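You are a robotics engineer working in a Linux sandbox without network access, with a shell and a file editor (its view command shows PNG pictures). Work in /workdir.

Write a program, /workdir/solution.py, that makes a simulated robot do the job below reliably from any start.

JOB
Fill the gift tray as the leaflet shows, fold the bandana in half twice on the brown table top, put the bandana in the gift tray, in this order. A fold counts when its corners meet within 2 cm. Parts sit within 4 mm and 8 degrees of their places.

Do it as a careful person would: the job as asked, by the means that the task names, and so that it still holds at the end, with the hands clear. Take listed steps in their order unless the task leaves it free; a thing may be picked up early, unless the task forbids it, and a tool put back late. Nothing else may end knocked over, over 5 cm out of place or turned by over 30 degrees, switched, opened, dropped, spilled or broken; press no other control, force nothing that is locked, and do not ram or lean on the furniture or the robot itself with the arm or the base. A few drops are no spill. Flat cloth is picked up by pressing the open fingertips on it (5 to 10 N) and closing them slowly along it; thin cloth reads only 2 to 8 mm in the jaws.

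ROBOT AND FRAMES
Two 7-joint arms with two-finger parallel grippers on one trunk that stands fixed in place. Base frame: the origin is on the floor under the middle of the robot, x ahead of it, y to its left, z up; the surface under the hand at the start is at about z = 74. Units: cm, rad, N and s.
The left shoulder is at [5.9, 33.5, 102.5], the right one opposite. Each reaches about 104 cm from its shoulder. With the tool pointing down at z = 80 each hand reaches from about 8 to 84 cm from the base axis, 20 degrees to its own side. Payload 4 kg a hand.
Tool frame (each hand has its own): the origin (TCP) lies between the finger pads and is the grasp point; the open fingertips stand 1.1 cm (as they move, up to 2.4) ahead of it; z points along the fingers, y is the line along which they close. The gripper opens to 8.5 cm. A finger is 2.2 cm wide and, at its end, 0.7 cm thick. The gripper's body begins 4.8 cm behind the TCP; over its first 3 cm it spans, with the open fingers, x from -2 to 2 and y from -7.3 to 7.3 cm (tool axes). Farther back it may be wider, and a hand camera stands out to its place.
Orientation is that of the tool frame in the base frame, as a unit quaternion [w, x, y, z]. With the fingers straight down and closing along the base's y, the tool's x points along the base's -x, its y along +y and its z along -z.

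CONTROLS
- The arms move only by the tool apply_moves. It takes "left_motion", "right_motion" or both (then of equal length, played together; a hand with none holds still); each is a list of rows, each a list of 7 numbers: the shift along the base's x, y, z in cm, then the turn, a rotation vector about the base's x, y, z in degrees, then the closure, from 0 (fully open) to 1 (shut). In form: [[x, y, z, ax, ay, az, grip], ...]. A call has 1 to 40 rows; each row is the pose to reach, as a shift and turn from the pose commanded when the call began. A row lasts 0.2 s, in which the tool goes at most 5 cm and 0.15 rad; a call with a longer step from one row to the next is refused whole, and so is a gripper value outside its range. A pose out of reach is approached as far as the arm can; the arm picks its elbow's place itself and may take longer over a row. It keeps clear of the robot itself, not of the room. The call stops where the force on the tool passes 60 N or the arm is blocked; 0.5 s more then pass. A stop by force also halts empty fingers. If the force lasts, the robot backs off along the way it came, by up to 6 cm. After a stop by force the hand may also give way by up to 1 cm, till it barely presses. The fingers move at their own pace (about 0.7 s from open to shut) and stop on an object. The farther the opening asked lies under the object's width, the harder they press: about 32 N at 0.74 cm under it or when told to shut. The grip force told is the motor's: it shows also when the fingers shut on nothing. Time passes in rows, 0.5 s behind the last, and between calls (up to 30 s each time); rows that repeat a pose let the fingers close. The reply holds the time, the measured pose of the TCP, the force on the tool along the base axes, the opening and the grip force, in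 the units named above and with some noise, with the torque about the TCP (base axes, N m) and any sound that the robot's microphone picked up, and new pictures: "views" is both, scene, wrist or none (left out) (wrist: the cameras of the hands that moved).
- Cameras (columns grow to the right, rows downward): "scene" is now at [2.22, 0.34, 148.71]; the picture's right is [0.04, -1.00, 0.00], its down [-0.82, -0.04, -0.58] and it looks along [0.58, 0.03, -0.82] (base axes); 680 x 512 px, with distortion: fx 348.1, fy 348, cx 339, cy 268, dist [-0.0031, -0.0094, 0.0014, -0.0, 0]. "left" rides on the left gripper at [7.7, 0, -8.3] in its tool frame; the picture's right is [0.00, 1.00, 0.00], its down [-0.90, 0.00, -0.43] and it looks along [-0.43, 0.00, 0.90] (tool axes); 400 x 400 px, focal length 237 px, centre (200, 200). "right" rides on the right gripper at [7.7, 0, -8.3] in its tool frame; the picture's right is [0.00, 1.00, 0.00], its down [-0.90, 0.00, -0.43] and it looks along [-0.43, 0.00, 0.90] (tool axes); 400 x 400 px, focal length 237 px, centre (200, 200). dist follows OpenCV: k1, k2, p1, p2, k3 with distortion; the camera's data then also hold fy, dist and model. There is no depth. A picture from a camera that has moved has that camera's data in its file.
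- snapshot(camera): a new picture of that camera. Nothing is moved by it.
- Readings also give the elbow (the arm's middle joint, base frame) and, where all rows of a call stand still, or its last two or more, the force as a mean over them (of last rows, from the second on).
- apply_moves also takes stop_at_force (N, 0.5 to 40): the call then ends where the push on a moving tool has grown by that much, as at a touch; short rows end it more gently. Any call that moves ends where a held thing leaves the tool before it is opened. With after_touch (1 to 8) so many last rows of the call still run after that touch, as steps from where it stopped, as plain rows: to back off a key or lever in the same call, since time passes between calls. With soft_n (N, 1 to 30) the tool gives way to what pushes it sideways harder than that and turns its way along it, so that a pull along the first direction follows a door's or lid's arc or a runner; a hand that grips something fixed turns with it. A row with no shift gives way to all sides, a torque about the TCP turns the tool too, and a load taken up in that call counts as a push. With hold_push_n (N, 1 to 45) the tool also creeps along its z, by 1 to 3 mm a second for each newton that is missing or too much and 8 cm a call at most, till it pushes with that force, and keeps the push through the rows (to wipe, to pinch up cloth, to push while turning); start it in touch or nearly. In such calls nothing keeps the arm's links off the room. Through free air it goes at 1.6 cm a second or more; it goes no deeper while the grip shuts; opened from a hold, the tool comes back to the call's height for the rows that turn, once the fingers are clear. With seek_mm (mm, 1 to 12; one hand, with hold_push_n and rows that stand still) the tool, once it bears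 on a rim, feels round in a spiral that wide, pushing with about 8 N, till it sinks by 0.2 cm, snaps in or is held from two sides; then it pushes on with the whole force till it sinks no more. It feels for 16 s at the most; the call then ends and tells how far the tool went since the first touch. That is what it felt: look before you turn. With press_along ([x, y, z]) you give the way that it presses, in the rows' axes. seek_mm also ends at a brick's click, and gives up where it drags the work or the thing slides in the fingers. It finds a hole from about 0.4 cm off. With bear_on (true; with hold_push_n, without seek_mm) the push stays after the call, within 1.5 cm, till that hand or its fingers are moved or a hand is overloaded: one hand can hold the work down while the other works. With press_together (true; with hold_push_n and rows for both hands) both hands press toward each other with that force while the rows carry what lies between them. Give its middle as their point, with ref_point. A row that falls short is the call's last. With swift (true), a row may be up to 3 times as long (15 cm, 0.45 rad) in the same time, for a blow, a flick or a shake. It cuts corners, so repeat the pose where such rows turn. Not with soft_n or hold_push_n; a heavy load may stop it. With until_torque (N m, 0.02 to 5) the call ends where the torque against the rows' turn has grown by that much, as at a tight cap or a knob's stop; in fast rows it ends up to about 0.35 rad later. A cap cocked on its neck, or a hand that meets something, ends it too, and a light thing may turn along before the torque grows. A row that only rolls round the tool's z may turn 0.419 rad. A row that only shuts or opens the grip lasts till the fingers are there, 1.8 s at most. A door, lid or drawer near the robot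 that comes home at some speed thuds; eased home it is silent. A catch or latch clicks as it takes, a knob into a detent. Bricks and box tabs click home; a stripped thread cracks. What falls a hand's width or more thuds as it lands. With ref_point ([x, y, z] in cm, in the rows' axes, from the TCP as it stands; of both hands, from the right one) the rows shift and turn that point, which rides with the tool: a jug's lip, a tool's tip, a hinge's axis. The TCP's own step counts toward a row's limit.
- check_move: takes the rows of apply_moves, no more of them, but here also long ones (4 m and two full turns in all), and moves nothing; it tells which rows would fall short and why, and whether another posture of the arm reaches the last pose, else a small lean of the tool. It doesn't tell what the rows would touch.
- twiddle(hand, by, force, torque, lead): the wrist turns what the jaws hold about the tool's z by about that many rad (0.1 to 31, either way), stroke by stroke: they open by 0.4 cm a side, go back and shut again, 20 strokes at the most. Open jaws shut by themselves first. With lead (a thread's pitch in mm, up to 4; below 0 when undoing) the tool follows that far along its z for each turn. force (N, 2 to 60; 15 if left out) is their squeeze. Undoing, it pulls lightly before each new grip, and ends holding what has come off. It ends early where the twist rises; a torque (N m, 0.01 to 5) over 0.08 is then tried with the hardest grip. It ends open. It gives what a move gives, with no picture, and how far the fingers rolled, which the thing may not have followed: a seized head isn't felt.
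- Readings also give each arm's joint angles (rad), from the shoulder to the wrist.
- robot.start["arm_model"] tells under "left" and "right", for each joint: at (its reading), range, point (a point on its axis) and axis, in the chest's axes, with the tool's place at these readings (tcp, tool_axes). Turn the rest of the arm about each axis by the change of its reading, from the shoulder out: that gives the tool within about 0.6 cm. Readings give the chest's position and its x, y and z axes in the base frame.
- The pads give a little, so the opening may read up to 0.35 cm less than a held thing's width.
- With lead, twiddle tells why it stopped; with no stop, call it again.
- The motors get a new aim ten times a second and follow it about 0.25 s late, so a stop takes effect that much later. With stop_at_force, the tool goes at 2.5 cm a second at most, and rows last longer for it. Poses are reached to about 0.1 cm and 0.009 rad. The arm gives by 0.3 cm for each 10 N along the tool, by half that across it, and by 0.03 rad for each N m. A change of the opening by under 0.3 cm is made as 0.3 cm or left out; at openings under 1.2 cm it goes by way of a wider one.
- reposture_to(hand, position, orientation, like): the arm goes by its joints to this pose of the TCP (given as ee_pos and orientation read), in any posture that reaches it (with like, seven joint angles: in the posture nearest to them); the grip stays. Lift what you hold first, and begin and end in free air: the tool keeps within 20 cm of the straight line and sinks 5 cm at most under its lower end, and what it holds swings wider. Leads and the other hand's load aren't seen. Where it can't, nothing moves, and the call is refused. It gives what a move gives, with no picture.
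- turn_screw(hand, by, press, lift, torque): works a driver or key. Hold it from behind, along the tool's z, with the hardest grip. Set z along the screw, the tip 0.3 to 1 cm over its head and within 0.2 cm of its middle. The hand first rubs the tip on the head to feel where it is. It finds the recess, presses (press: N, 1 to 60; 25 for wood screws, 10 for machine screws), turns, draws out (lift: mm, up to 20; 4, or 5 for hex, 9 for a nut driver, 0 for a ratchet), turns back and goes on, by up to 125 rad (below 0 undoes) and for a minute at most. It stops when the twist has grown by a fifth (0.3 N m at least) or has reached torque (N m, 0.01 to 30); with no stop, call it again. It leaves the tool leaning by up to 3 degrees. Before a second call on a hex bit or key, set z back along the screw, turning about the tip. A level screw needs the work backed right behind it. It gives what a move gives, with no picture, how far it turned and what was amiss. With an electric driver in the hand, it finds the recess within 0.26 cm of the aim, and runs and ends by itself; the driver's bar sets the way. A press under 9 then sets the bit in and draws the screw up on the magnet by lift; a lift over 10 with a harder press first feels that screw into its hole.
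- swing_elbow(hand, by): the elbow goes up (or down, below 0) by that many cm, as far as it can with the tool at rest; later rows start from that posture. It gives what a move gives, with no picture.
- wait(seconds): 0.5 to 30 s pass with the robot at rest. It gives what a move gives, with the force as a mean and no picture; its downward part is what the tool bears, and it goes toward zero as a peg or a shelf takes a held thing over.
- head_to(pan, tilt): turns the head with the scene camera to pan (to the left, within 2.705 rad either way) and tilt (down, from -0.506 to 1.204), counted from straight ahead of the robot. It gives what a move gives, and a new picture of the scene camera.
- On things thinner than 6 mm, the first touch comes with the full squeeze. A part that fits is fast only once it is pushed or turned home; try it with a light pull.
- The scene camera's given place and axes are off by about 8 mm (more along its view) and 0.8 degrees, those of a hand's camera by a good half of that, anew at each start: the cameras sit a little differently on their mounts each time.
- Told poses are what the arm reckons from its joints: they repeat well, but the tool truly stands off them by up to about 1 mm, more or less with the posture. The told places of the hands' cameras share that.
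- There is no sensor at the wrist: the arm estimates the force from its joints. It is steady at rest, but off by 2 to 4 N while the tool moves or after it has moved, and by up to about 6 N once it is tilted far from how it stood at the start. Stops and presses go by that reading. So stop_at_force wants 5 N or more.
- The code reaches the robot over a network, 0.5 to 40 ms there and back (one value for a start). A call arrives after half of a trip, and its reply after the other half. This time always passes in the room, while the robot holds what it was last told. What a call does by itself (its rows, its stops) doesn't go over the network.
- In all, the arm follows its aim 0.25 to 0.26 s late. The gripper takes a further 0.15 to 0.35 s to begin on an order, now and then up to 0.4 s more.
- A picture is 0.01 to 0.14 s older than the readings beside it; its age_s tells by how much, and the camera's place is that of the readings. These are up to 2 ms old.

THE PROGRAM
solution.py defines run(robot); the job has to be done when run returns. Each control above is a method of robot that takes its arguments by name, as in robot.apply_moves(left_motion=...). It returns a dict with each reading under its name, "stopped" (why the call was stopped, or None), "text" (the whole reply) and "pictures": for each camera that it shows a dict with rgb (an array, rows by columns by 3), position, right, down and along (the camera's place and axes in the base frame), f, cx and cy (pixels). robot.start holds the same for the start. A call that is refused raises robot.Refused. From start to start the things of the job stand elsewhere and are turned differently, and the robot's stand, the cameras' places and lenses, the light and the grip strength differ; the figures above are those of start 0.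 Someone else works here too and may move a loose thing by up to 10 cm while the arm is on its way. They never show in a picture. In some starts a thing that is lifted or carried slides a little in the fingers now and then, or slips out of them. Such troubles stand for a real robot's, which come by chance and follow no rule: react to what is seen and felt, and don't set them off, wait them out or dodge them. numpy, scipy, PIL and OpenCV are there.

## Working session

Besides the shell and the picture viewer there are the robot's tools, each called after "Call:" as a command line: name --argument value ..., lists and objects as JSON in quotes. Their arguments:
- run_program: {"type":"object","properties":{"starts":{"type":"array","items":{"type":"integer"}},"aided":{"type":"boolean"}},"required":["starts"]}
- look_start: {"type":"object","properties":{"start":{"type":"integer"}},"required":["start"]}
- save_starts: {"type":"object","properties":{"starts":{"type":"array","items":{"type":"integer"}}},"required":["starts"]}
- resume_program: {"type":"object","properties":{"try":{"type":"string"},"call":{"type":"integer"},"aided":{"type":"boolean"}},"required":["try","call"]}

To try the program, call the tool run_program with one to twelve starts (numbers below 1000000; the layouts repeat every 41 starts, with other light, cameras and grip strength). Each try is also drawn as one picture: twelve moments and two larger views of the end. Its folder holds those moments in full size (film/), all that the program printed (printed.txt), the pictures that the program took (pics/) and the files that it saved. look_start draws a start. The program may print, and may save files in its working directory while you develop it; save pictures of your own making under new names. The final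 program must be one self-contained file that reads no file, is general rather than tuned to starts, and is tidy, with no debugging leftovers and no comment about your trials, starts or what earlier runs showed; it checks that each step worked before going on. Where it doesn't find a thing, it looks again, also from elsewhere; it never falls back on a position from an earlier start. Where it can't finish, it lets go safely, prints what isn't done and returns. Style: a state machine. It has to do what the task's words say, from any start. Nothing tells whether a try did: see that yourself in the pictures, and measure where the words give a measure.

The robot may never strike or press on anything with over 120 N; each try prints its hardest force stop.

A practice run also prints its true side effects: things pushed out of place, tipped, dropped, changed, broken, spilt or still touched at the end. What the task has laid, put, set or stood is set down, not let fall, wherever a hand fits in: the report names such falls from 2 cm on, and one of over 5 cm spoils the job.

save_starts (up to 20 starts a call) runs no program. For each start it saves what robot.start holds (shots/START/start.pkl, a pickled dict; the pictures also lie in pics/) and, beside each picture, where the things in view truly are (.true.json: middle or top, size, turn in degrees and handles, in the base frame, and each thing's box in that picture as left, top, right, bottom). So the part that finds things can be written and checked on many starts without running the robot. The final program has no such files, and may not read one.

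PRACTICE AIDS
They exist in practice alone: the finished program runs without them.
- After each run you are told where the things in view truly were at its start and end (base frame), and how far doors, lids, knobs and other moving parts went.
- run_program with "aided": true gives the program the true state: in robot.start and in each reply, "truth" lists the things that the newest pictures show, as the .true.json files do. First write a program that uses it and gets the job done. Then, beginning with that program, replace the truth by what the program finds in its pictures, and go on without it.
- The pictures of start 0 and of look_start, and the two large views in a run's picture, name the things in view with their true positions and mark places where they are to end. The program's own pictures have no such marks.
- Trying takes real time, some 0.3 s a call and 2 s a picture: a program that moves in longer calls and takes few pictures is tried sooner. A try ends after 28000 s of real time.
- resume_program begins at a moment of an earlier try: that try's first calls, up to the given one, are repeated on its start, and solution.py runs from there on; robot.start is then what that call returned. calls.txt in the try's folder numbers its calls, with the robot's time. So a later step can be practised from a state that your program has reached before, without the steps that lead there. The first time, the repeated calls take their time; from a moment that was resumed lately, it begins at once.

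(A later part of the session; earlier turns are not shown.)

```bash
cd /workdir; cat src/f_parts.py
```

```text
# ---------------------------------------------------------------- handling the parts

PAD_DEPTH = .9                                      # a part is held this far behind the fingertips
EASY_REACH = 68.                                    # from the shoulder, with the fingers straight down
SLACK, RELEASE = 1.6, 1.1                           # how much wider than a part the fingers open to take and to leave it


class Seat:
    """Where a part belongs: its host, its pose there, how deep it goes in and how far above the floor it is let go."""

    def __init__(self, host, pose, depth, early=0.):
        self.host, self.pose, self.depth, self.early = host, pose, depth, early


SEATS = {
    'divider': Seat('tray', frame(0, SLOT_Y, TRAY_WALL), TRAY_HEIGHT - TRAY_WALL),
    'insert': Seat('tray', frame(0, INSERT_Y, TRAY_WALL), TRAY_HEIGHT - TRAY_WALL, early=1.1),   # no finger fits beside it
    **{name: Seat('insert', frame(x, 0, INSERT_TOP - POCKET_DEPTH), POCKET_DEPTH) for name, x in POCKET_X.items()},
    'pot': Seat('insert', frame(WELL_X, 0, INSERT_TOP - WELL_DEPTH), WELL_DEPTH),
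    'gold ring': Seat('insert', frame(PEG_X, 0, INSERT_TOP), PEG_TOP - INSERT_TOP),
    'silver ring': Seat('insert', frame(PEG_X, 0, INSERT_TOP + RING_HEIGHT), PEG_TOP - INSERT_TOP - RING_HEIGHT)}



def lead_in(name, attempt):
    """The poses by which a part passes the rim of its seat, from where its foot is level with that rim."""
    if name == 'divider':
        # One end, then the other, sweeps across its slot as it sinks; the first end is kept against its wall.
        end, poses = vec(-10.45, 0, 0), []
        for t in np.linspace(0, 1, 37):
            poses.append(Frame((.2, .22 * np.sin(6 * np.pi * t), .25 - .7 * t), turn((0, -3, 0))))
        for t in np.linspace(0, 1, 37):
            poses.append(Frame((-.2 - .2 * t, 0, -.45 - .1 * t), turn((0, 2.2 * (t - 1), .7 * np.sin(6 * np.pi * t)))))
        return [Frame(end) @ pose @ Frame(-end) for pose in poses]
    if name == 'insert':
        # Its outer edge dips in first and is laid against the wall, which leaves the other one clear of the ribs.
        edge = vec(0, 2.8, 0)
        return [Frame(edge + (0, y, z), turn((roll, 0, 0))) @ Frame(-edge)
                for y, z, roll in ((-.15, 1, -6), (-.15, -.3, -6), (.35, -.35, -6), (.45, -.8, 0))]
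    aside = towards(135 * attempt) * min(.04 * attempt, .16)
    return [Frame(aside + z * UP) for z in (.4, -.5)]


# Where a part may be gripped: the point between the pads, the line they close along, the width, and a cost.
ALONG, ACROSS = vec(1, 0, 0), vec(0, 1, 0)
GRIPS = {
    'divider': [((x, 0, z), ACROSS, 1.2, cost + z - 1.9) for x, cost in ((-2.2, 0), (-4.5, 1), (2.5, 2.5), (5, 3.5)) for z in (1.9, 2.6)],
    'insert': [((x, 0, z), side * ACROSS, 5.6, abs(x) / 3 + 3.65 - z) for x in (0, 2, -2, 4, -4) for z in (3.65, 2.5) for side in (1, -1)],
    **dict.fromkeys(POCKET_X, [((0, 0, 2.85), ACROSS, 1.6, 0), ((0, 0, 3.15), ACROSS, 1.6, .5),
                               ((0, 0, 2), ACROSS, 1.6, 1), ((0, 0, 2.4), ALONG, 2.4, 1.5)]),
    'pot': [((0, 0, 2.75), ACROSS, 3.2, 0), ((0, 0, 3.05), ACROSS, 3.2, .7), ((0, 0, 1.9), ACROSS, 3.2, 1)],
    **dict.fromkeys(('gold ring', 'silver ring'), [((0, 0, 1.15), ACROSS, 2.6, 0), ((0, 0, 1.45), ACROSS, 2.6, .8),
                                                   ((0, 0, 1.7), ACROSS, 2.6, 2)])}


AS_TAKEN, SLID = ((.2, .06, .04), (.4, .5, .5)), ((.04, .06, .5), (.4, 2, .5))   # how a part may sit in the fingers


class Plan:
    """How a part is taken and where it goes: the tool in the part's frame at either end, and the spin of the part."""

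    def __init__(self, thing, width, hold, taking, spin, goal):
        self.thing, self.width, self.hold, self.taking, self.spin, self.goal = thing, width, hold, taking, spin, goal
        self.final = False                          # whether the goal is the part's seat
        self.squeeze = 0 if thing.name == 'divider' else width - .35    # the others are held gently: the insert would crush
        self.opening = min(width + SLACK + angle_between(hold.R[:, 1], taking.R[:, 1]) / 25, WIDE_OPEN)


class Planner:
    """Chooses how the right hand grips a thing so that it can both take it and leave it."""

    def __init__(self, body, scene):
        self.body, self.scene, self.arm = body, scene, body.arms['right']

    def strain(self, tool):
        """How awkward a tool pose is for the arm."""
        lean, span = angle_between(tool.R[:, 2], -UP), max(self.arm.span(tool), self.arm.span(tool.shifted(7 * UP)))
        if lean > 52 or span > ARM_SPAN[1] or self.arm.span(tool) < ARM_SPAN[0]:
            return np.inf
        twist = (heading(-tool.R[:, 0]) - self.arm.bearing(tool.p)) % 360 - 180
        return (lean / 18) ** 2 + (twist / 140) ** 4 + max(span - 68, 0) / 3

    def crowding(self, thing, pose, tool, openings):
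        """How near the hand comes to the table and to other things as it goes in and out."""
        fingers, rest = (np.vstack(group) for group in zip(*map(hand_points, openings)))
        points = tool(np.vstack([fingers, rest]))
        swept = np.vstack([points, points + 2 * UP, points + 4.5 * UP, points - 2.5 * tool.R[:, 2], points - 5 * tool.R[:, 2]])
        room = min(self.scene.clearance(swept, thing), thing.distance(tool(rest), pose).min())
        return np.inf if min(room, points[:, 2].min() - TABLE) < .12 else .25 / room

    def holds(self, thing):
        """The ways to hold a thing: cost, the tool in the thing's frame, and the width between the pads."""
        upright = self.scene.placed[thing].R[2, 2] > .8
        for (point, closing, width, cost), back in itertools.product(GRIPS[thing.name], (0,) if upright else (0, .5, 1)):
            for angle in (0, 10, -10, 20, -20, 30, -30, 45, -45, 60, -60, 90, -90, 120, -120, 135, -135, 180):
                fingers = turn(closing * angle) @ -UP
                axes = np.c_[np.cross(closing, fingers), closing, fingers]
                yield cost + back, Frame(point + fingers * (PAD_DEPTH - back - tip_reach(width)), axes), width
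        if thing.name == 'insert':
            # At the end of the arm's reach the fingers lean across it: one lies on its upper edge, the other's tip on its side.
            for x, side, skew in itertools.product((0, 3, -3), (1, -1), (10, -10, 18, -18)):
                axes = turn((skew, 0, 0)) @ frame(yaw=90 - 90 * side).R @ FINGERS_DOWN
                down = PAD_DEPTH + 5.6 * np.sin(np.radians(abs(skew)))
                tips = vec(x, -2.8 * np.sign(skew), INSERT_TOP - down)
                width = 5.6 * np.cos(np.radians(skew)) + down * np.sin(np.radians(abs(skew)))
                yield 2 + abs(x) / 3, Frame(tips + axes @ (0, side * np.sign(skew) * width / 2, -tip_reach(width)), axes), width

    def takings(self, thing, hold, width):
        """The tool poses that lead to a hold, with their costs: the narrow divider squares itself to leaning fingers."""
        pivot = Frame((0, 0, tip_reach(width) - PAD_DEPTH))
        return [(hold @ pivot.turned((skew, 0, 0)) @ pivot.inv, 2 * bool(skew) + abs(skew) / 8)
                for skew in ((0, 12, -12, 22, -22, 32, -32) if thing.name == 'divider' else (0,))]

    def devise(self, thing, goals):
        """The easiest plan that takes a part to one of the goals (pose, cost); None if there is none."""
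        pose, queue, order = self.scene.placed[thing], [], itertools.count()
        for cost, hold, width in self.holds(thing):
            picks = sorted(((c + self.strain(pose @ frame(yaw=spin) @ taking), spin, taking) for spin in thing.spins
                            for taking, c in self.takings(thing, hold, width)), key=lambda entry: entry[0])
            if picks[0][0] < np.inf:
                places = sorted(((c + 1.5 * self.strain(goal @ hold), goal) for goal, c in goals), key=lambda entry: entry[0])
                heapq.heappush(queue, (cost + picks[0][0] + places[0][0], next(order), (cost, hold, width, picks, places)))
        tried = 0
        while queue and queue[0][0] < np.inf and tried < 60:
            total, _, entry = heapq.heappop(queue)
            if isinstance(entry, Plan):
                tried += 1
                if self.body.can_go('right', self.way_of(entry)):
                    print('  plan', thing.name, round(total, 1), entry.hold.p, 'lean', *[s.lean for s in self.stances(entry)], 'yaw', *[round(s.yaw) for s in self.stances(entry)])  #D
                    return entry
                continue
            cost, hold, width, picks, places = entry
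            places = [(c + self.crowding(thing, goal, goal @ hold, (width, width + RELEASE)), goal) for c, goal in places[:16] if c < np.inf]
            for c, spin, taking in picks[:16] if min(c for c, _ in places) < np.inf else []:
                plans = [(d, Plan(thing, width, hold, taking, spin, goal)) for d, goal in places if c + d < np.inf]
                if plans:
                    c += self.crowding(thing, pose, pose @ frame(yaw=spin) @ taking, (width, plans[0][1].opening))
                for d, plan in plans:
                    take, leave = self.stances(plan)
                    heapq.heappush(queue, (cost + c + d + abs(take.yaw - leave.yaw) / 400, next(order), plan))
        return None

    def stances(self, plan):
        taken = self.scene.placed[plan.thing] @ frame(yaw=plan.spin)
        return self.arm.stance(taken @ plan.taking, plan.opening), self.arm.stance(plan.goal @ plan.hold, plan.squeeze)

    def way_of(self, plan):
        take, leave = self.stances(plan)
        before = take.but(by=-7 * take.tool.R[:, 2])
        return self.scene.way(self.body.stance('right'), before) + [take] + self.scene.way(take, leave)

    def seat_goals(self, thing):
        seat = SEATS[thing.name]
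        pose = (self.scene.placed[self.scene.things[seat.host]] @ seat.pose).shifted(seat.early * UP)
        return [(pose @ frame(yaw=spin), 0) for spin in thing.spins]

    def free_goals(self, thing, rest=Frame()):
        """Free places in easy reach, on the table or in the tray, where a part may stand to be gripped anew."""
        scene, goals = self.scene, []
        spots = np.vstack([scene.table_spots, scene.placed[scene.tray]((0, BED_Y, 0))])
        for spot, z in zip(spots, scene.floor(spots)):
            cost = (norm((spot - self.arm.shoulder)[:2]) - 52) ** 2 / 80
            for yaw in range(0, 360, 30) if cost < 3 and scene.clearance(at_height(spot, TABLE + 2)[None], thing) > 2.9 else ():
                pose = frame(spot[0], spot[1], z, yaw) @ rest
                points = pose(thing.points[::3])
                room = scene.clearance(at_level(points, TABLE + 2.5), thing)
                if room > 1.5 and scene.on_bare_table(points):
                    goals.append((pose, cost + 6 / room))
        return sorted(goals, key=lambda goal: goal[1])[:72]


class Handler(Planner):
    """Picks and places rigid things with the right hand."""

    def __init__(self, body, scene):
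        super().__init__(body, scene)
        self.plan = self.grip = None                # grip: the held part in the tool frame

    def take(self, plan):
        """Looks at the part once more from close by, and grips and lifts it. False if it has to be planned anew."""
        body, scene, thing = self.body, self.scene, plan.thing
        take, expected = self.stances(plan)[0], scene.placed[thing]
        scene.travel('right', take.but(by=-7 * take.tool.R[:, 2]))
        scene.update(body.view('right'), thing)
        pose = scene.placed.get(thing)
        if pose is None or norm(pose.p - expected.p) > .7 or norm(turn_of(pose.R @ expected.R.T)) > 8:
            return False
        pose = pose @ frame(yaw=plan.spin)
        take = Stance.of(pose @ plan.taking, take.yaw, take.opening)
        body.move('right', take.but(by=-4 * take.tool.R[:, 2]))
        body.go({'right': [take]}, step=.5, rest=1, stop_at_force=7)
        tool = body.tool('right')
        if norm(tool.p - take.p) < .45:
            body.grip('right', plan.squeeze)
        print('  take', tool.p - take.p, 'width', body.width('right'), body.reading['right_grasp_force'])  #D
        if not body.holds('right') or abs(body.width('right') - plan.width + .1) > .35:
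            self.let_go(plan.opening, -take.tool.R[:, 2])
            return False
        squared = tool @ plan.taking.inv @ plan.hold
        self.plan, self.grip = plan, Frame(squared.inv(pose.p) * (1, 0, 1) + plan.hold.inv.p * ACROSS, plan.hold.R.T)
        del scene.placed[thing]
        body.move('right', body.stance('right').but(by=1.5 * UP), step=.75)
        return True

    def let_go(self, opening, away=UP):
        self.body.grip('right', opening)
        self.grip, stance = None, self.body.stance('right')
        self.body.move('right', stance.but(by=2.5 * away), stance.but(by=7 * away), step=2, rest=1)

    def inspect(self, view):
        """Measures how the part sits in the fingers: as it was, or slid down or swung about the pads since."""
        thing, tool, pose = self.plan.thing, view.tool, view.tool @ self.grip
        if not self.body.holds('right'):
            raise Trouble(f'the {thing.name} has slipped from the fingers')
        axes = np.c_[np.cross(tool.R[:, 1], UP), tool.R[:, 1], UP]

        def fitted(start, play):
            placed = {**self.scene.placed, thing: start}
            shifts, turns = play[0], np.multiply(play[1], (1, .05 if thing.name == 'divider' else 1, 1))
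            return (*fit([view], placed, {thing: (start, freedom(shifts, turns, axes))})[thing], placed[thing])

        best = fitted(pose, AS_TAKEN)
        if best[1] < .7 or norm(best[2].p - pose.p) > .2:
            pads = tool @ Frame((0, 0, tip_reach(self.plan.width) - PAD_DEPTH))
            starts = [((pads @ Frame(R=turn((0, swing, 0))) @ pads.inv @ pose).shifted(-drop * UP), abs(swing) + 10 * drop)
                      for swing in (0, 7, -7, 16, -16, 28, -28) for drop in (0, .45, .9)]
            fits = [(fitted(start, SLID), change) for start, change in starts]
            slid = max(fits, key=lambda entry: entry[0][0] * (1 - entry[1] / 150))[0]
            print('  slid?', best[:2], slid[:2])  #D
            best = slid if slid[0] > .9 * best[0] else best
        grip = self.grip  #D
        if best[1] > .55:
            self.grip = tool.inv @ best[2]
        print('  held', best[0], round(best[1], 2), self.grip.p - grip.p, turn_of(self.grip.R @ grip.R.T))  #D

    def measure(self, host):
        """Fits the held part and its host in the same picture, so that the camera's errors drop out."""
        scene, view = self.scene, self.body.view('right')
        self.inspect(view)
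        placed = {**scene.placed, self.plan.thing: view.tool @ self.grip}
        agreeing, share = fit([view], placed, {host: (placed[host], freedom((.3, .3, .05), (.1, .1, 2)))})[host]
        print('  host', agreeing, round(share, 2), placed[host].p - scene.placed[host].p, turn_of(placed[host].R @ scene.placed[host].R.T))  #D
        if agreeing >= 20 and share > .65:
            scene.put(host, placed[host])
        return share > .5

    def stance_for(self, pose):
        """The stance that has the held part at this pose."""
        return Stance.of(pose @ self.grip.inv, self.arm.stance(self.plan.goal @ self.plan.hold, 0).yaw, self.plan.squeeze)

    def touch_down(self, pose, force=6):
        """Lowers the held part on a pose until it bears. Tells how far above that pose it then is."""
        goal = self.stance_for(pose)
        self.body.go({'right': [goal.but(by=-.5 * UP)]}, step=.25, stop_at_force=force)
        return self.body.tool('right').p[2] - goal.p[2]

    def felt(self, short):
        """Takes note that the held part hangs lower than was thought."""
        self.grip = self.grip.shifted(self.body.tool('right').R.T @ (-short * UP))

    def can_leave(self, goal):
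        tool, width = goal @ self.grip.inv, self.plan.width
        return self.strain(tool) + self.crowding(self.plan.thing, goal, tool, (width, width + RELEASE)) < np.inf

    def set_down(self):
        """Stands the held part on a free place."""
        scene, plan, thing = self.scene, self.plan, self.plan.thing
        self.body.move('right', self.body.stance('right').but(z=CRUISE), rest=1)
        self.inspect(self.body.view('right'))
        goals = sorted(self.free_goals(thing), key=lambda goal: goal[1] + self.strain(goal[0] @ self.grip.inv))
        for plan.goal in [plan.goal] * (not plan.final) + [goal for goal, _ in goals]:
            above = self.stance_for(plan.goal.shifted(2.5 * UP))
            if self.can_leave(plan.goal) and self.body.can_go('right', scene.way(self.body.stance('right'), above)):
                scene.travel('right', above)
                short = self.touch_down(plan.goal)
                print('! set down', thing.name, plan.goal.p, round(short, 2))  #D
                scene.placed[thing] = plan.goal
                return self.let_go(min(plan.width + SLACK, WIDE_OPEN))
        raise Trouble(f'there is no place to set the {thing.name} down')

    def level_divider(self, spin):
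        """Presses the divider on the tray's end wall, which swings it level in the fingers and tells how low it hangs."""
        wall = self.scene.placed[self.scene.tray] @ frame(0, (TRAY_SIZE[1] - TRAY_WALL) / 2, TRAY_HEIGHT) @ spin
        self.grip = Frame(self.grip.p, self.plan.hold.R.T)
        self.scene.travel('right', self.stance_for(wall.shifted(4 * UP)))
        short = self.touch_down(wall.shifted(-.5 * UP), 9) - .5
        print('  level', round(short, 2))  #D
        self.felt(short + .05)

    def seat(self):
        """Carries the held part to its seat and sets it in. False if it is still held, and needs another grip."""
        body, scene, plan = self.body, self.scene, self.plan
        thing, seat = plan.thing, SEATS[plan.thing.name]
        host = scene.things[seat.host]
        spin, small = Frame(R=(scene.placed[host] @ seat.pose).R.T @ plan.goal.R), host is scene.insert

        def from_rim(pose):
            return (scene.placed[host] @ seat.pose).shifted(seat.depth * UP) @ spin @ pose

        for attempt in range(7 if small else 3):
            if thing.name == 'divider':
                if not attempt:
                    scene.travel('right', self.stance_for(from_rim(frame(z=10))))
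                    self.measure(host)
                self.level_divider(spin)
            if not (attempt and small):
                scene.travel('right', self.stance_for(from_rim(frame(z=4 if small else 10))))
                if not self.measure(host):
                    raise Trouble(f'the {host.name} is not where it was')
            body.move('right', self.stance_for(from_rim(frame(z=1.5 if small else 2.5))), step=2, rest=1)
            if small:
                self.measure(host)
            if not self.can_leave(from_rim(frame(z=seat.early - seat.depth))):
                print('! cannot leave', thing.name)  #D
                return False
            way = [self.stance_for(from_rim(pose)) for pose in lead_in(thing.name, attempt)]
            aside = (way[-1].p - self.stance_for(from_rim(Frame())).p) * (1, 1, 0)
            bottom = from_rim(frame(z=seat.early - seat.depth)).shifted(aside)
            if body.go({'right': way[:1]}, step=.4, rest=1, stop_at_force=6) or \
                    body.go({'right': way[1:]}, step=.15, stop_at_force=6 if small else 14):
                short = body.tool('right').p[2] - self.stance_for(bottom).p[2]
            else:
                short = self.touch_down(bottom.shifted(.5 * bool(seat.early) * UP)) + .5 * bool(seat.early)
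                if .3 < short < .8:
                    short = self.touch_down(bottom.shifted(.5 * UP), 9) + .5
            print('  seat', thing.name, round(short, 2), body.reading['right_force'])  #D
            if short < .7:
                if not small:
                    scene.put(host, scene.placed[host].shifted(.7 * aside))
                scene.placed[thing], scene.hosts[thing] = scene.placed[host] @ seat.pose @ spin, host
                self.let_go(plan.width + RELEASE)
                return True
            print('! rim', thing.name, attempt, round(short, 2))  #D
            if small and short > seat.depth - .1:
                self.felt(short - seat.depth + .05)
            body.move('right', self.stance_for(from_rim(frame(z=1.5 if small else 4))), step=1)
        return False

    # ---- the tray

    def tray_shift(self):
        """The shortest free shift of the tray that brings all its places into easy reach; None if they are."""
        scene, pose = self.scene, self.scene.placed[self.scene.tray]
        places = pose([(POCKET_X['yellow'], INSERT_Y, 0), (PEG_X, INSERT_Y, 0)])
        outline = pose(scene.tray.edges[:, :3])

        def excess(shift):
            return norm((places + shift - self.arm.shoulder)[:, :2], axis=1).max() - EASY_REACH

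        shifts = [length * towards(angle) for length in range(1, 17) for angle in range(100, 261, 10)]
        for shift in sorted(shifts, key=lambda s: norm(s) + 4 * max(excess(s), 0)) if excess(0) > 1.5 else ():
            if min(scene.clearance(outline + t * shift, scene.tray) for t in (.25, .5, .75, 1)) > min(2.5, scene.clearance(outline, scene.tray) - .1):
                return shift
        return None

    def slide_tray(self, shift):
        """Takes the tray by a wall and slides it over the table."""
        body, scene, pose = self.body, self.scene, self.scene.placed[self.scene.tray]
        half, options = (np.array(TRAY_SIZE) - TRAY_WALL) / 2, []
        grips = [((side * half[0], y), 90) for side in (-1, 1) for y in (-10, -5, 0)]
        grips += [((x, side * half[1]), 0) for side in (-1, 1) for x in (-6, 0, 6)]
        for (point, yaw), flip in itertools.product(grips, (0, 180)):
            tool = pose @ Frame((*point, 1.3 + tip_reach(0)), frame(yaw=yaw + flip).R @ FINGERS_DOWN)
            lever = abs(np.cross(tool.p - pose.p, unit(shift))[2])
            cost = self.strain(tool) + self.strain(tool.shifted(shift)) + self.crowding(scene.tray, pose, tool, (2.4,)) + lever / 4
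            options.append((cost, self.arm.stance(tool, 2.4)))
        for cost, stance in sorted(options, key=lambda option: option[0]):
            before = stance.but(by=7 * UP)
            if cost < np.inf and body.can_go('right', scene.way(body.stance('right'), before) + [stance, stance.but(by=shift)]):
                scene.travel('right', before)
                if not scene.confirm(scene.tray, body.view('right')):
                    raise Trouble('the tray is not where it was')
                body.move('right', stance.but(by=3 * UP))
                if not body.go({'right': [stance]}, step=.5, stop_at_force=7):
                    body.grip('right', 0)
                    body.go({'right': [stance.but(by=shift, opening=0)]}, step=.8, rest=1)
                    scene.put(scene.tray, scene.placed[scene.tray].shifted((body.tool('right').p - stance.p) * (1, 1, 0)))
                self.let_go(2.4)
                return
        raise Trouble('the tray cannot be gripped')
```

```bash
cd /workdir; cat src/g_cloth.py; cat dev/e_parts.py
```

```text
# ---------------------------------------------------------------- handling the bandana

class Outline:
    """The bandana as one picture shows it lying at about the level z: its border, its four corners and its area."""

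    def __init__(self, view, z):
        self.view, self.z = view, z
        borders = cv2.findContours(view.cloth().astype(np.uint8), cv2.RETR_EXTERNAL, cv2.CHAIN_APPROX_NONE)[0]
        pixels = max(borders, key=cv2.contourArea, default=np.zeros((1, 1, 2), int))[:, 0]
        self.border = view.ground(pixels, z)
        flat = self.border[:, :2].astype(np.float32)
        self.area, self.corners = cv2.contourArea(flat), at_level(cv2.boxPoints(cv2.minAreaRect(flat)), z)
        hidden = view.cover({})[pixels[:, 1], pixels[:, 0]] | ~view.inside(pixels, 2)
        self.whole = self.area > 60 and hidden.mean() < .02
        for band in (2, 1) if self.whole else ():
            self.corners = np.array([self.corner(*np.roll(self.corners, -k, 0)[[0, 1, 3]], band) for k in range(4)])
        self.middle = self.corners.mean(0)

    def corner(self, point, one, other, band):
        """Where the two stretches of the border cross that run from about this point toward its two neighbours."""
        lines = []
        for end in (one, other):
            along, aside, _ = frame(*point, heading(end - point)).inv(self.border).T
            near = (along > 1) & (along < .45 * norm(end - point)) & (np.abs(aside) < band)
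            if near.sum() < 8:
                return point
            dx, dy, x, y = cv2.fitLine(self.border[near, :2].astype(np.float32), cv2.DIST_L1, 0, .01, .01).ravel()
            lines.append((-dy, dx, dx * y - dy * x))
        return at_height(np.linalg.lstsq(np.array(lines)[:, :2], np.array(lines)[:, 2], rcond=None)[0], self.z)

    def halving(self, toward):
        """The frame of the middle line that runs across this heading, and the size along and across that heading."""
        sides = np.roll(self.corners, -1, 0) - self.corners
        a, b, c, d = np.roll(self.corners, -np.argmax(sides @ towards(toward)), 0)
        across = (c + d - a - b) / 2
        return frame(*self.middle[:2], TABLE, nearest_turn(heading(across) + 90, toward, 180)), vec(norm(b + c - a - d) / 2, norm(across))

    def unmoved_in(self, view):
        """Whether a later picture shows the pattern in the same place."""
        points = self.middle + np.array(list(itertools.product(*[np.arange(-22, 22, .4)] * 2, [0])))
        points = points[view.sees(points, {}) & self.view.sees(points, {}) & (norm(points - view.eye.p, axis=1) < 26)]
        then, now = (v.sample(v.project(points)[None], v.colour['teal'].astype(np.float32))[0] for v in (self.view, view))
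        print('  unmoved', len(points), np.corrcoef(then, now)[0, 1], np.abs(then - now).mean())  #D
        return np.corrcoef(then, now)[0, 1] > .6


class Crease:
    """A fold line in the fingers, and the way that it is to take.

    hands tells for each hand its place along the line, its lean along it and the side that it faces. A waypoint is
    the x, y and z of the fingertips' middle, the heading in which the line leads, and how far the fingers tilt back."""

    def __init__(self, body, hands, opening, take, lift, lay):
        self.body, self.hands, self.opening = body, hands, opening
        self.take, self.lift, self.lay = vec(*take), np.array(lift, float), np.array(lay, float)

    def tool(self, hand, waypoint, opening):
        place, lean, side = self.hands[hand]
        line = frame(*waypoint[:4]).shifted(1.1 * abs(np.sin(np.radians(lean))) * UP)
        axes = line.R @ turn((0, waypoint[4], 0)) @ turn((lean, 0, 0)) @ turn((0, 0, 90 * side)) @ FINGERS_DOWN
        return Frame(line((0, place, 0)) - axes[:, 2] * tip_reach(opening), axes)

    def ways(self, waypoints, opening=0., step=None):
        """Each hand's stances at the waypoints, or at every step between them."""
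        if step:
            counts = [int(max(norm((b - a)[:3]) / step, np.abs((b - a)[3:]).max() / 5)) + 2 for a, b in zip(waypoints, waypoints[1:])]
            waypoints = np.vstack([np.linspace(a, b, n)[1:] for a, b, n in zip(waypoints, waypoints[1:], counts)])
        ways = {}
        for hand in self.hands:
            yaw = self.body.arms[hand].stance(self.tool(hand, self.take, 0), 0).yaw - self.take[3]
            ways[hand] = [Stance.of(self.tool(hand, waypoint, opening), yaw + waypoint[3], opening) for waypoint in waypoints]
        return ways

    def strain(self):
        """How awkward the way is for the arms; without end where one can't reach or would come too near the trunk."""
        cost = 0
        for hand, waypoint in itertools.product(self.hands, [self.take, self.lift[-1], *self.lay]):
            arm, tool = self.body.arms[hand], self.tool(hand, waypoint, 0)
            span, twist = arm.span(tool), self.ways([waypoint])[hand][0].yaw - arm.bearing(tool.p) - 180
            if not ARM_SPAN[0] + 3 < span < ARM_SPAN[1] or norm(tool((0, 0, -WRIST_TO_TCP))[:2]) < 27 or abs(twist) > 170:
                return np.inf
            cost += (max(span - 64, 40 - span, 0) / 8) ** 2 + (twist / 170) ** 4 + (self.hands[hand][1] / 40) ** 2
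        return cost


def draping(end, length, tilts, brush=8.):
    """The waypoints by which a hanging length of cloth first brushes the table, so that it trails, and is then laid."""
    run = length - 1.7
    steps = ((run + brush, length + 1.8, tilts[0]), (run, length - 1.2, tilts[0]), (0, 1, tilts[1]))
    return [(*(end[:2] - back * towards(end[2])[:2]), TABLE + height, end[2], tilt) for back, height, tilt in steps]


class Folder:
    """Folds the bandana by lifting its middle line and laying it down trailing, and carries it by its last crease."""

    def __init__(self, body, scene):
        self.body, self.scene = body, scene
        self.place, self.leading = scene.cloth_middle, 180.     # where it lies, and the heading of its last crease

    def outline(self, layers):
        """Looks at the bandana from above, from place after place until one picture shows all of it."""
        for further, yaw in ((0, None), (5, None), (8, 120), (8, 240), (14, 180)):
            view = self.scene.look(at_height(self.place, TABLE), {1: 31, 2: 27, 4: 17}[layers] + further, yaw)
            outline = Outline(view, self.scene.floor(self.place[None]).item() + .12 * layers)
            print('  outline', outline.whole, round(outline.area), outline.corners[:, :2].ravel())  #D
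            if outline.area > 60:
                self.place = outline.middle
            if outline.whole:
                return outline
        raise Trouble('the bandana is not to be seen whole')

    def free_ends(self, ideal, headings, run, width):
        """Places and headings (x, y, heading) to which the cloth can be laid over bare table, the best first."""
        scene, ends = self.scene, []
        swept = np.array([(x, y, 1) for x in np.linspace(-run, 4, 7) for y in np.linspace(-width / 2, width / 2, 7)])
        for x, y, toward in itertools.product(range(36, 76, 3), range(-24, 33, 4), headings):
            points = frame(x, y, TABLE, toward)(swept)
            if scene.on_table(points[[0, 6, -7, -1]]) and scene.clearance(points) > 2.9:
                ends.append(vec(x, y, toward))
        return sorted(ends, key=ideal)

    def clears(self, crease, length, width, *ignored):
        """Whether the hands, and the cloth while it hangs from them, keep off the things all along the way."""
        fingers = np.vstack(hand_points(2))
        way = np.vstack([np.linspace(a, b, 4) for a, b in zip([crease.lift[-1], *crease.lay], crease.lay)])
        hanging = np.array([(x, y, z) for x in (-2, 2) for y in np.linspace(-width / 2, width / 2, 7) for z in (-length - 1, -length / 2)])
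        return (all(self.scene.clearance(crease.tool(hand, waypoint, 0)(fingers), *ignored) > 1 for hand in crease.hands for waypoint in way)
                and all(self.scene.clearance(frame(*waypoint[:4])(hanging)) > .5 for waypoint in way[:4]))

    def easiest(self, creases, length, width, *ignored):
        """Of the creases, each with a cost, the best that the arms can carry through; None if there is none."""
        ranked = sorted(((cost + crease.strain(), crease) for cost, crease in creases), key=lambda entry: entry[0])
        for cost, crease in ranked[:60]:
            ways = crease.ways(np.vstack([crease.take + (0, 0, 10, 0, 0), crease.take, crease.lift, crease.lay]), step=8)
            ways = {hand: self.scene.way(self.body.stance(hand), way[0]) + way for hand, way in ways.items()}
            if cost < np.inf and self.clears(crease, length, width, *ignored) and all(self.body.can_go(*entry) for entry in ways.items()):
                print('  crease', round(cost, 1), crease.hands, crease.take, crease.lay[0], crease.lay[-1])  #D
                return crease
        return None

    def carry(self, crease, waypoints, step, opening=0., rest=0):
        stopped = self.body.go(crease.ways(waypoints, opening, step), rest=rest)
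        if stopped:
            raise Trouble(f'the bandana could not be carried on: {stopped}')

    def hover(self, crease, outline):
        """Brings the open hands over the line. False if the bandana has been moved meanwhile."""
        for hand, (stance,) in crease.ways([crease.take + (0, 0, 5, 0, 0)], crease.opening).items():
            self.scene.travel(hand, stance, rest=0)
        return outline.unmoved_in(self.body.view('right'))

    def pinch(self, crease, closing, push, least):
        """Presses the open fingertips on the cloth and shuts them along the waypoints closing. Tells if they hold enough."""
        body, openings = self.body, np.linspace(crease.opening, 0, len(closing))
        body.go(crease.ways([closing[0] + (0, 0, .6, 0, 0)], crease.opening), step=2)
        rows = {}
        for hand, way in crease.ways(closing, crease.opening).items():
            way = [stance.but(by=.6 * UP, opening=opening) for stance, opening in zip(way, openings)]
            rows[hand] = way[:1] * 2 + way + way[-1:] * 2
        body.send(rows, {'hold_push_n': push})
        print('  pinch', [body.width(hand) for hand in crease.hands])  #D
        return all(body.width(hand) > least for hand in crease.hands)

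    def let_go(self, crease, waypoint, opening, onward=0.):
        """Opens the fingers, and draws them off the crease the way that they lean."""
        lifted = waypoint + (0, 0, opening / 2 * abs(np.sin(np.radians(waypoint[4]))), 0, 0)
        ways = crease.ways([lifted], opening)
        self.body.go(ways)
        self.body.go({hand: [s.but(by=-4 * s.tool.R[:, 2] + onward * towards(waypoint[3]) + k * 4 * UP) for k in (0, 1)]
                      for hand, (s,) in ways.items()}, step=2.5)

    def lift_and_lay(self, crease, least):
        """Lifts what the fingers have pinched and lays it down. False if it wasn't held, and has been left as it was."""
        low = crease.take + (crease.lift[0] - crease.take) * 3.5 / (crease.lift[0] - crease.take)[2]
        self.carry(crease, [crease.take, low], 1.5, rest=1)
        print('  low', [self.body.width(hand) for hand in crease.hands])  #D
        if not all(self.body.width(hand) > least for hand in crease.hands):
            self.carry(crease, [low, crease.take + (0, 0, .7, 0, 0)], 1.5)
            return False
        self.carry(crease, [low, *crease.lift, crease.lay[0]], 2, rest=3)
        probe('hang', crease)  #D
        self.carry(crease, crease.lay, 1.5)
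        return True

    def fold(self, crease, outline, push, least):
        """Makes one fold. False if the bandana still lies as it did, to be tried again."""
        if not self.hover(crease, outline):
            return False
        laid = self.pinch(crease, [crease.take] * 9, push, least[0]) and self.lift_and_lay(crease, least[1])
        self.let_go(crease, crease.lay[-1] if laid else crease.take + (0, 0, .7, 0, 0), 2.4)
        if laid:
            self.leading = crease.lay[-1][3]
            self.place = at_height(crease.lay[-1], TABLE) - 6 * towards(self.leading)
        return laid

    def draw_nearer(self, line, width):
        """The left hand presses on the bandana's right side and draws it toward the right hand."""
        start, shift = vec(*line((0, width / 2 - 4, .1)), heading(line.R[:, 0]), 0), np.r_[9 * line.R[:, 1], 0, 0]
        creases = [(0, Crease(self.body, {'left': (0, lean, side)}, 7, start, [start + (0, 0, 5, 0, 0)], [start + shift + (0, 0, 2, 0, 0)]))
                   for lean in (0, 15, 30) for side in (1, -1)]
        crease = self.easiest(creases, 0, 0)
        if crease is None:
            raise Trouble('the bandana is out of reach')
        rows = crease.ways([start + (0, 0, .6, 0, 0) + shift * t for t in np.clip(np.linspace(-.3, 1, 14), 0, 1)], crease.opening)
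        self.scene.travel('left', rows['left'][0].but(by=2 * UP))
        self.body.move('left', rows['left'][0])
        self.body.send(rows, {'hold_push_n': 5, 'press_along': [0, 0, -1]})
        self.place = self.place + shift[:3]

    def first_fold(self, attempt):
        """Both hands take the middle line near its ends, and lay the bandana toward the robot."""
        outline = self.outline(1)
        line, (_, width) = outline.halving(180)
        opening = P['w1'] + attempt / 2
        take, length, creases = vec(*line((P['d1'], 0, .1)), heading(line.R[:, 0]) % 360, 0), (CLOTH_SIDE - opening) / 2, []

        def ideal(end):
            return (norm(end[:2] - (48, 4)) / 12) ** 2 + ((end[2] - 180) / 20) ** 2

        for end, tilt, left, right in itertools.product(self.free_ends(ideal, (165, 180, 195), 24, 35)[:12], (15, 30), (0, 15), (0, -15, -30)):
            hands = {'left': (5 - width / 2, left, 1), 'right': (width / 2 - 5, right, -1)}
            lay = draping(end, length, (tilt, P['t1']))
            creases.append((ideal(end), Crease(self.body, hands, opening, take, [(*take[:2], lay[0][2], take[3], tilt)], lay)))
        crease = self.easiest(creases, length, width)
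        if crease is None:
            self.draw_nearer(line, width)
        laid = crease is not None and self.fold(crease, outline, 8, (.12, .12))
        self.scene.park('left')
        return laid

    def second_fold(self, attempt):
        """The right hand takes both layers in the middle, and lays them toward its shoulder."""
        outline, arm = self.outline(2), self.body.arms['right']
        opening, creases = min(P['w2'] + attempt / 2, 8), []
        length = (CLOTH_SIDE - opening) / 2 + 1.7

        def ideal(end):
            return ((norm(end[:2] - arm.shoulder[:2]) - 57) / 10) ** 2 + ((end[2] - arm.bearing(at_height(end, 0)) - 180) / 50) ** 2

        ends = self.free_ends(ideal, range(165, 286, 20), 24, 20)[:15]
        for end, toward, tilt, lean, side in itertools.product(ends, (90, -90), (15, 30), (0, 15, -15), (1, -1)):
            line = outline.halving(self.leading + toward)[0]
            take = vec(*line((P['d2'], 0, .2)) + P['a2'] * towards(self.leading), nearest_turn(heading(line.R[:, 0]), end[2]), 0)
            lay = draping(end, length, (tilt, P['t2']))
            creases.append((ideal(end), Crease(self.body, {'right': (0, lean, side)}, opening, take, [(*take[:2], lay[0][2], take[3], tilt)], lay)))
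        crease = self.easiest(creases, length, CLOTH_SIDE / 2)
        if crease is None:
            raise Trouble('there is no room for the second fold')
        return self.fold(crease, outline, P['p2'], (.33, .26))

    def stow(self, attempt):
        """One finger pins the folded bandana while the other gathers its crease; it is drawn in over a wall of the tray."""
        outline, tray = self.outline(4), self.scene.placed[self.scene.tray]
        line, (size, width) = outline.halving(self.leading)
        held, opening, creases = P['in3'], P['in3'] + 1.2, []
        length = size - held
        closing = [vec(*line((size / 2 - held + w / 2, 0, .3)), heading(line.R[:, 0]), np.degrees(np.arcsin(min(.35 / (w + .35), .35))))
                   for w in np.linspace(opening, 0, 8)]
        for entry, winding, tilt, lean, side in itertools.product((0, 90, 180), (0, 360, -360), (0, 20, -20, 35), (0, 15, -15, 30, -30), (1, -1)):
            take = closing[-1]
            bed = tray @ frame(0, BED_Y, TRAY_WALL, entry)
            toward = nearest_turn(heading(bed.R[:, 0]), take[3]) + winding
            lift = [(*line((size / 2 - held - length * (1 - np.cos(a)), 0, .3 + (length + 1.5) * np.sin(a))), take[3], take[4]) for a in np.radians((25, 50, 70, 90))]
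            lift.append((*lift[-1][:2], TABLE + length + 10, take[3], tilt))
            end = length - size / 2 + .5
            lay = [(*bed((x, 0, z)), toward, t) for x, z, t in ((-15, length + 9, tilt), (-15, length + 1, tilt), (-7, length, tilt),
                                                               (end - 4, 4, P['t3']), (end, 1, P['t3']))]
            creases.append((abs(tilt) / 30, Crease(self.body, {'right': (0, lean, side)}, opening, take, lift, lay)))
        crease = self.easiest(creases, length, width)
        if crease is None:
            raise Trouble('there is no way into the tray')
        if not self.hover(crease, outline):
            return False
        laid = self.pinch(crease, closing, P['p3'], .33) and self.lift_and_lay(crease, .26)
        self.let_go(crease, crease.lay[-1] if laid else crease.take + (0, 0, .7, 0, 0), 2.6, 2)
        if laid:
            self.place, self.leading = tray((0, BED_Y, 0)), crease.lay[-1][3]
        return laid
def exp(robot):
    body=Body(robot); scene=Scene(body); H=Handler(body,scene)
    scene.survey()
    shift=H.tray_shift()
    if shift is not None:
        print('! shift',shift); H.slide_tray(shift); scene.confirm(scene.tray,scene.look(scene.placed[scene.tray].p,24))
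    for name in PARTS:
        thing=scene.things[name]
        for k in range(7):
          try:
            if thing not in scene.placed: scene.locate(thing)
            t0=time.time(); plan=H.devise(thing,H.seat_goals(thing))
            if plan: plan.final=True
            else: plan=H.devise(thing,H.free_goals(thing))
            print('  devise',round(time.time()-t0,1))
            if plan is None: print('! no plan',name); return
            if not H.take(plan): continue
            if plan.final and H.seat(): break
            H.set_down()
          except Trouble as e:
            print('!',str(e)[:150])
            if H.grip is None or body.holds('right'): return
            scene.last_seen[thing]=body.tool('right').p; H.grip=None; body.grip('right',8.5)
        else: print('! no take',name); return
        view=body.view('right'); host=scene.hosts[thing]; scene.confirm(host,view); seat=SEATS[name]
        if not scene.confirm(thing,view): print('! not seated',name); return
        print('  sits',name,((scene.placed[host]@seat.pose).inv@scene.placed[thing]).p)
    scene.park('right')
```

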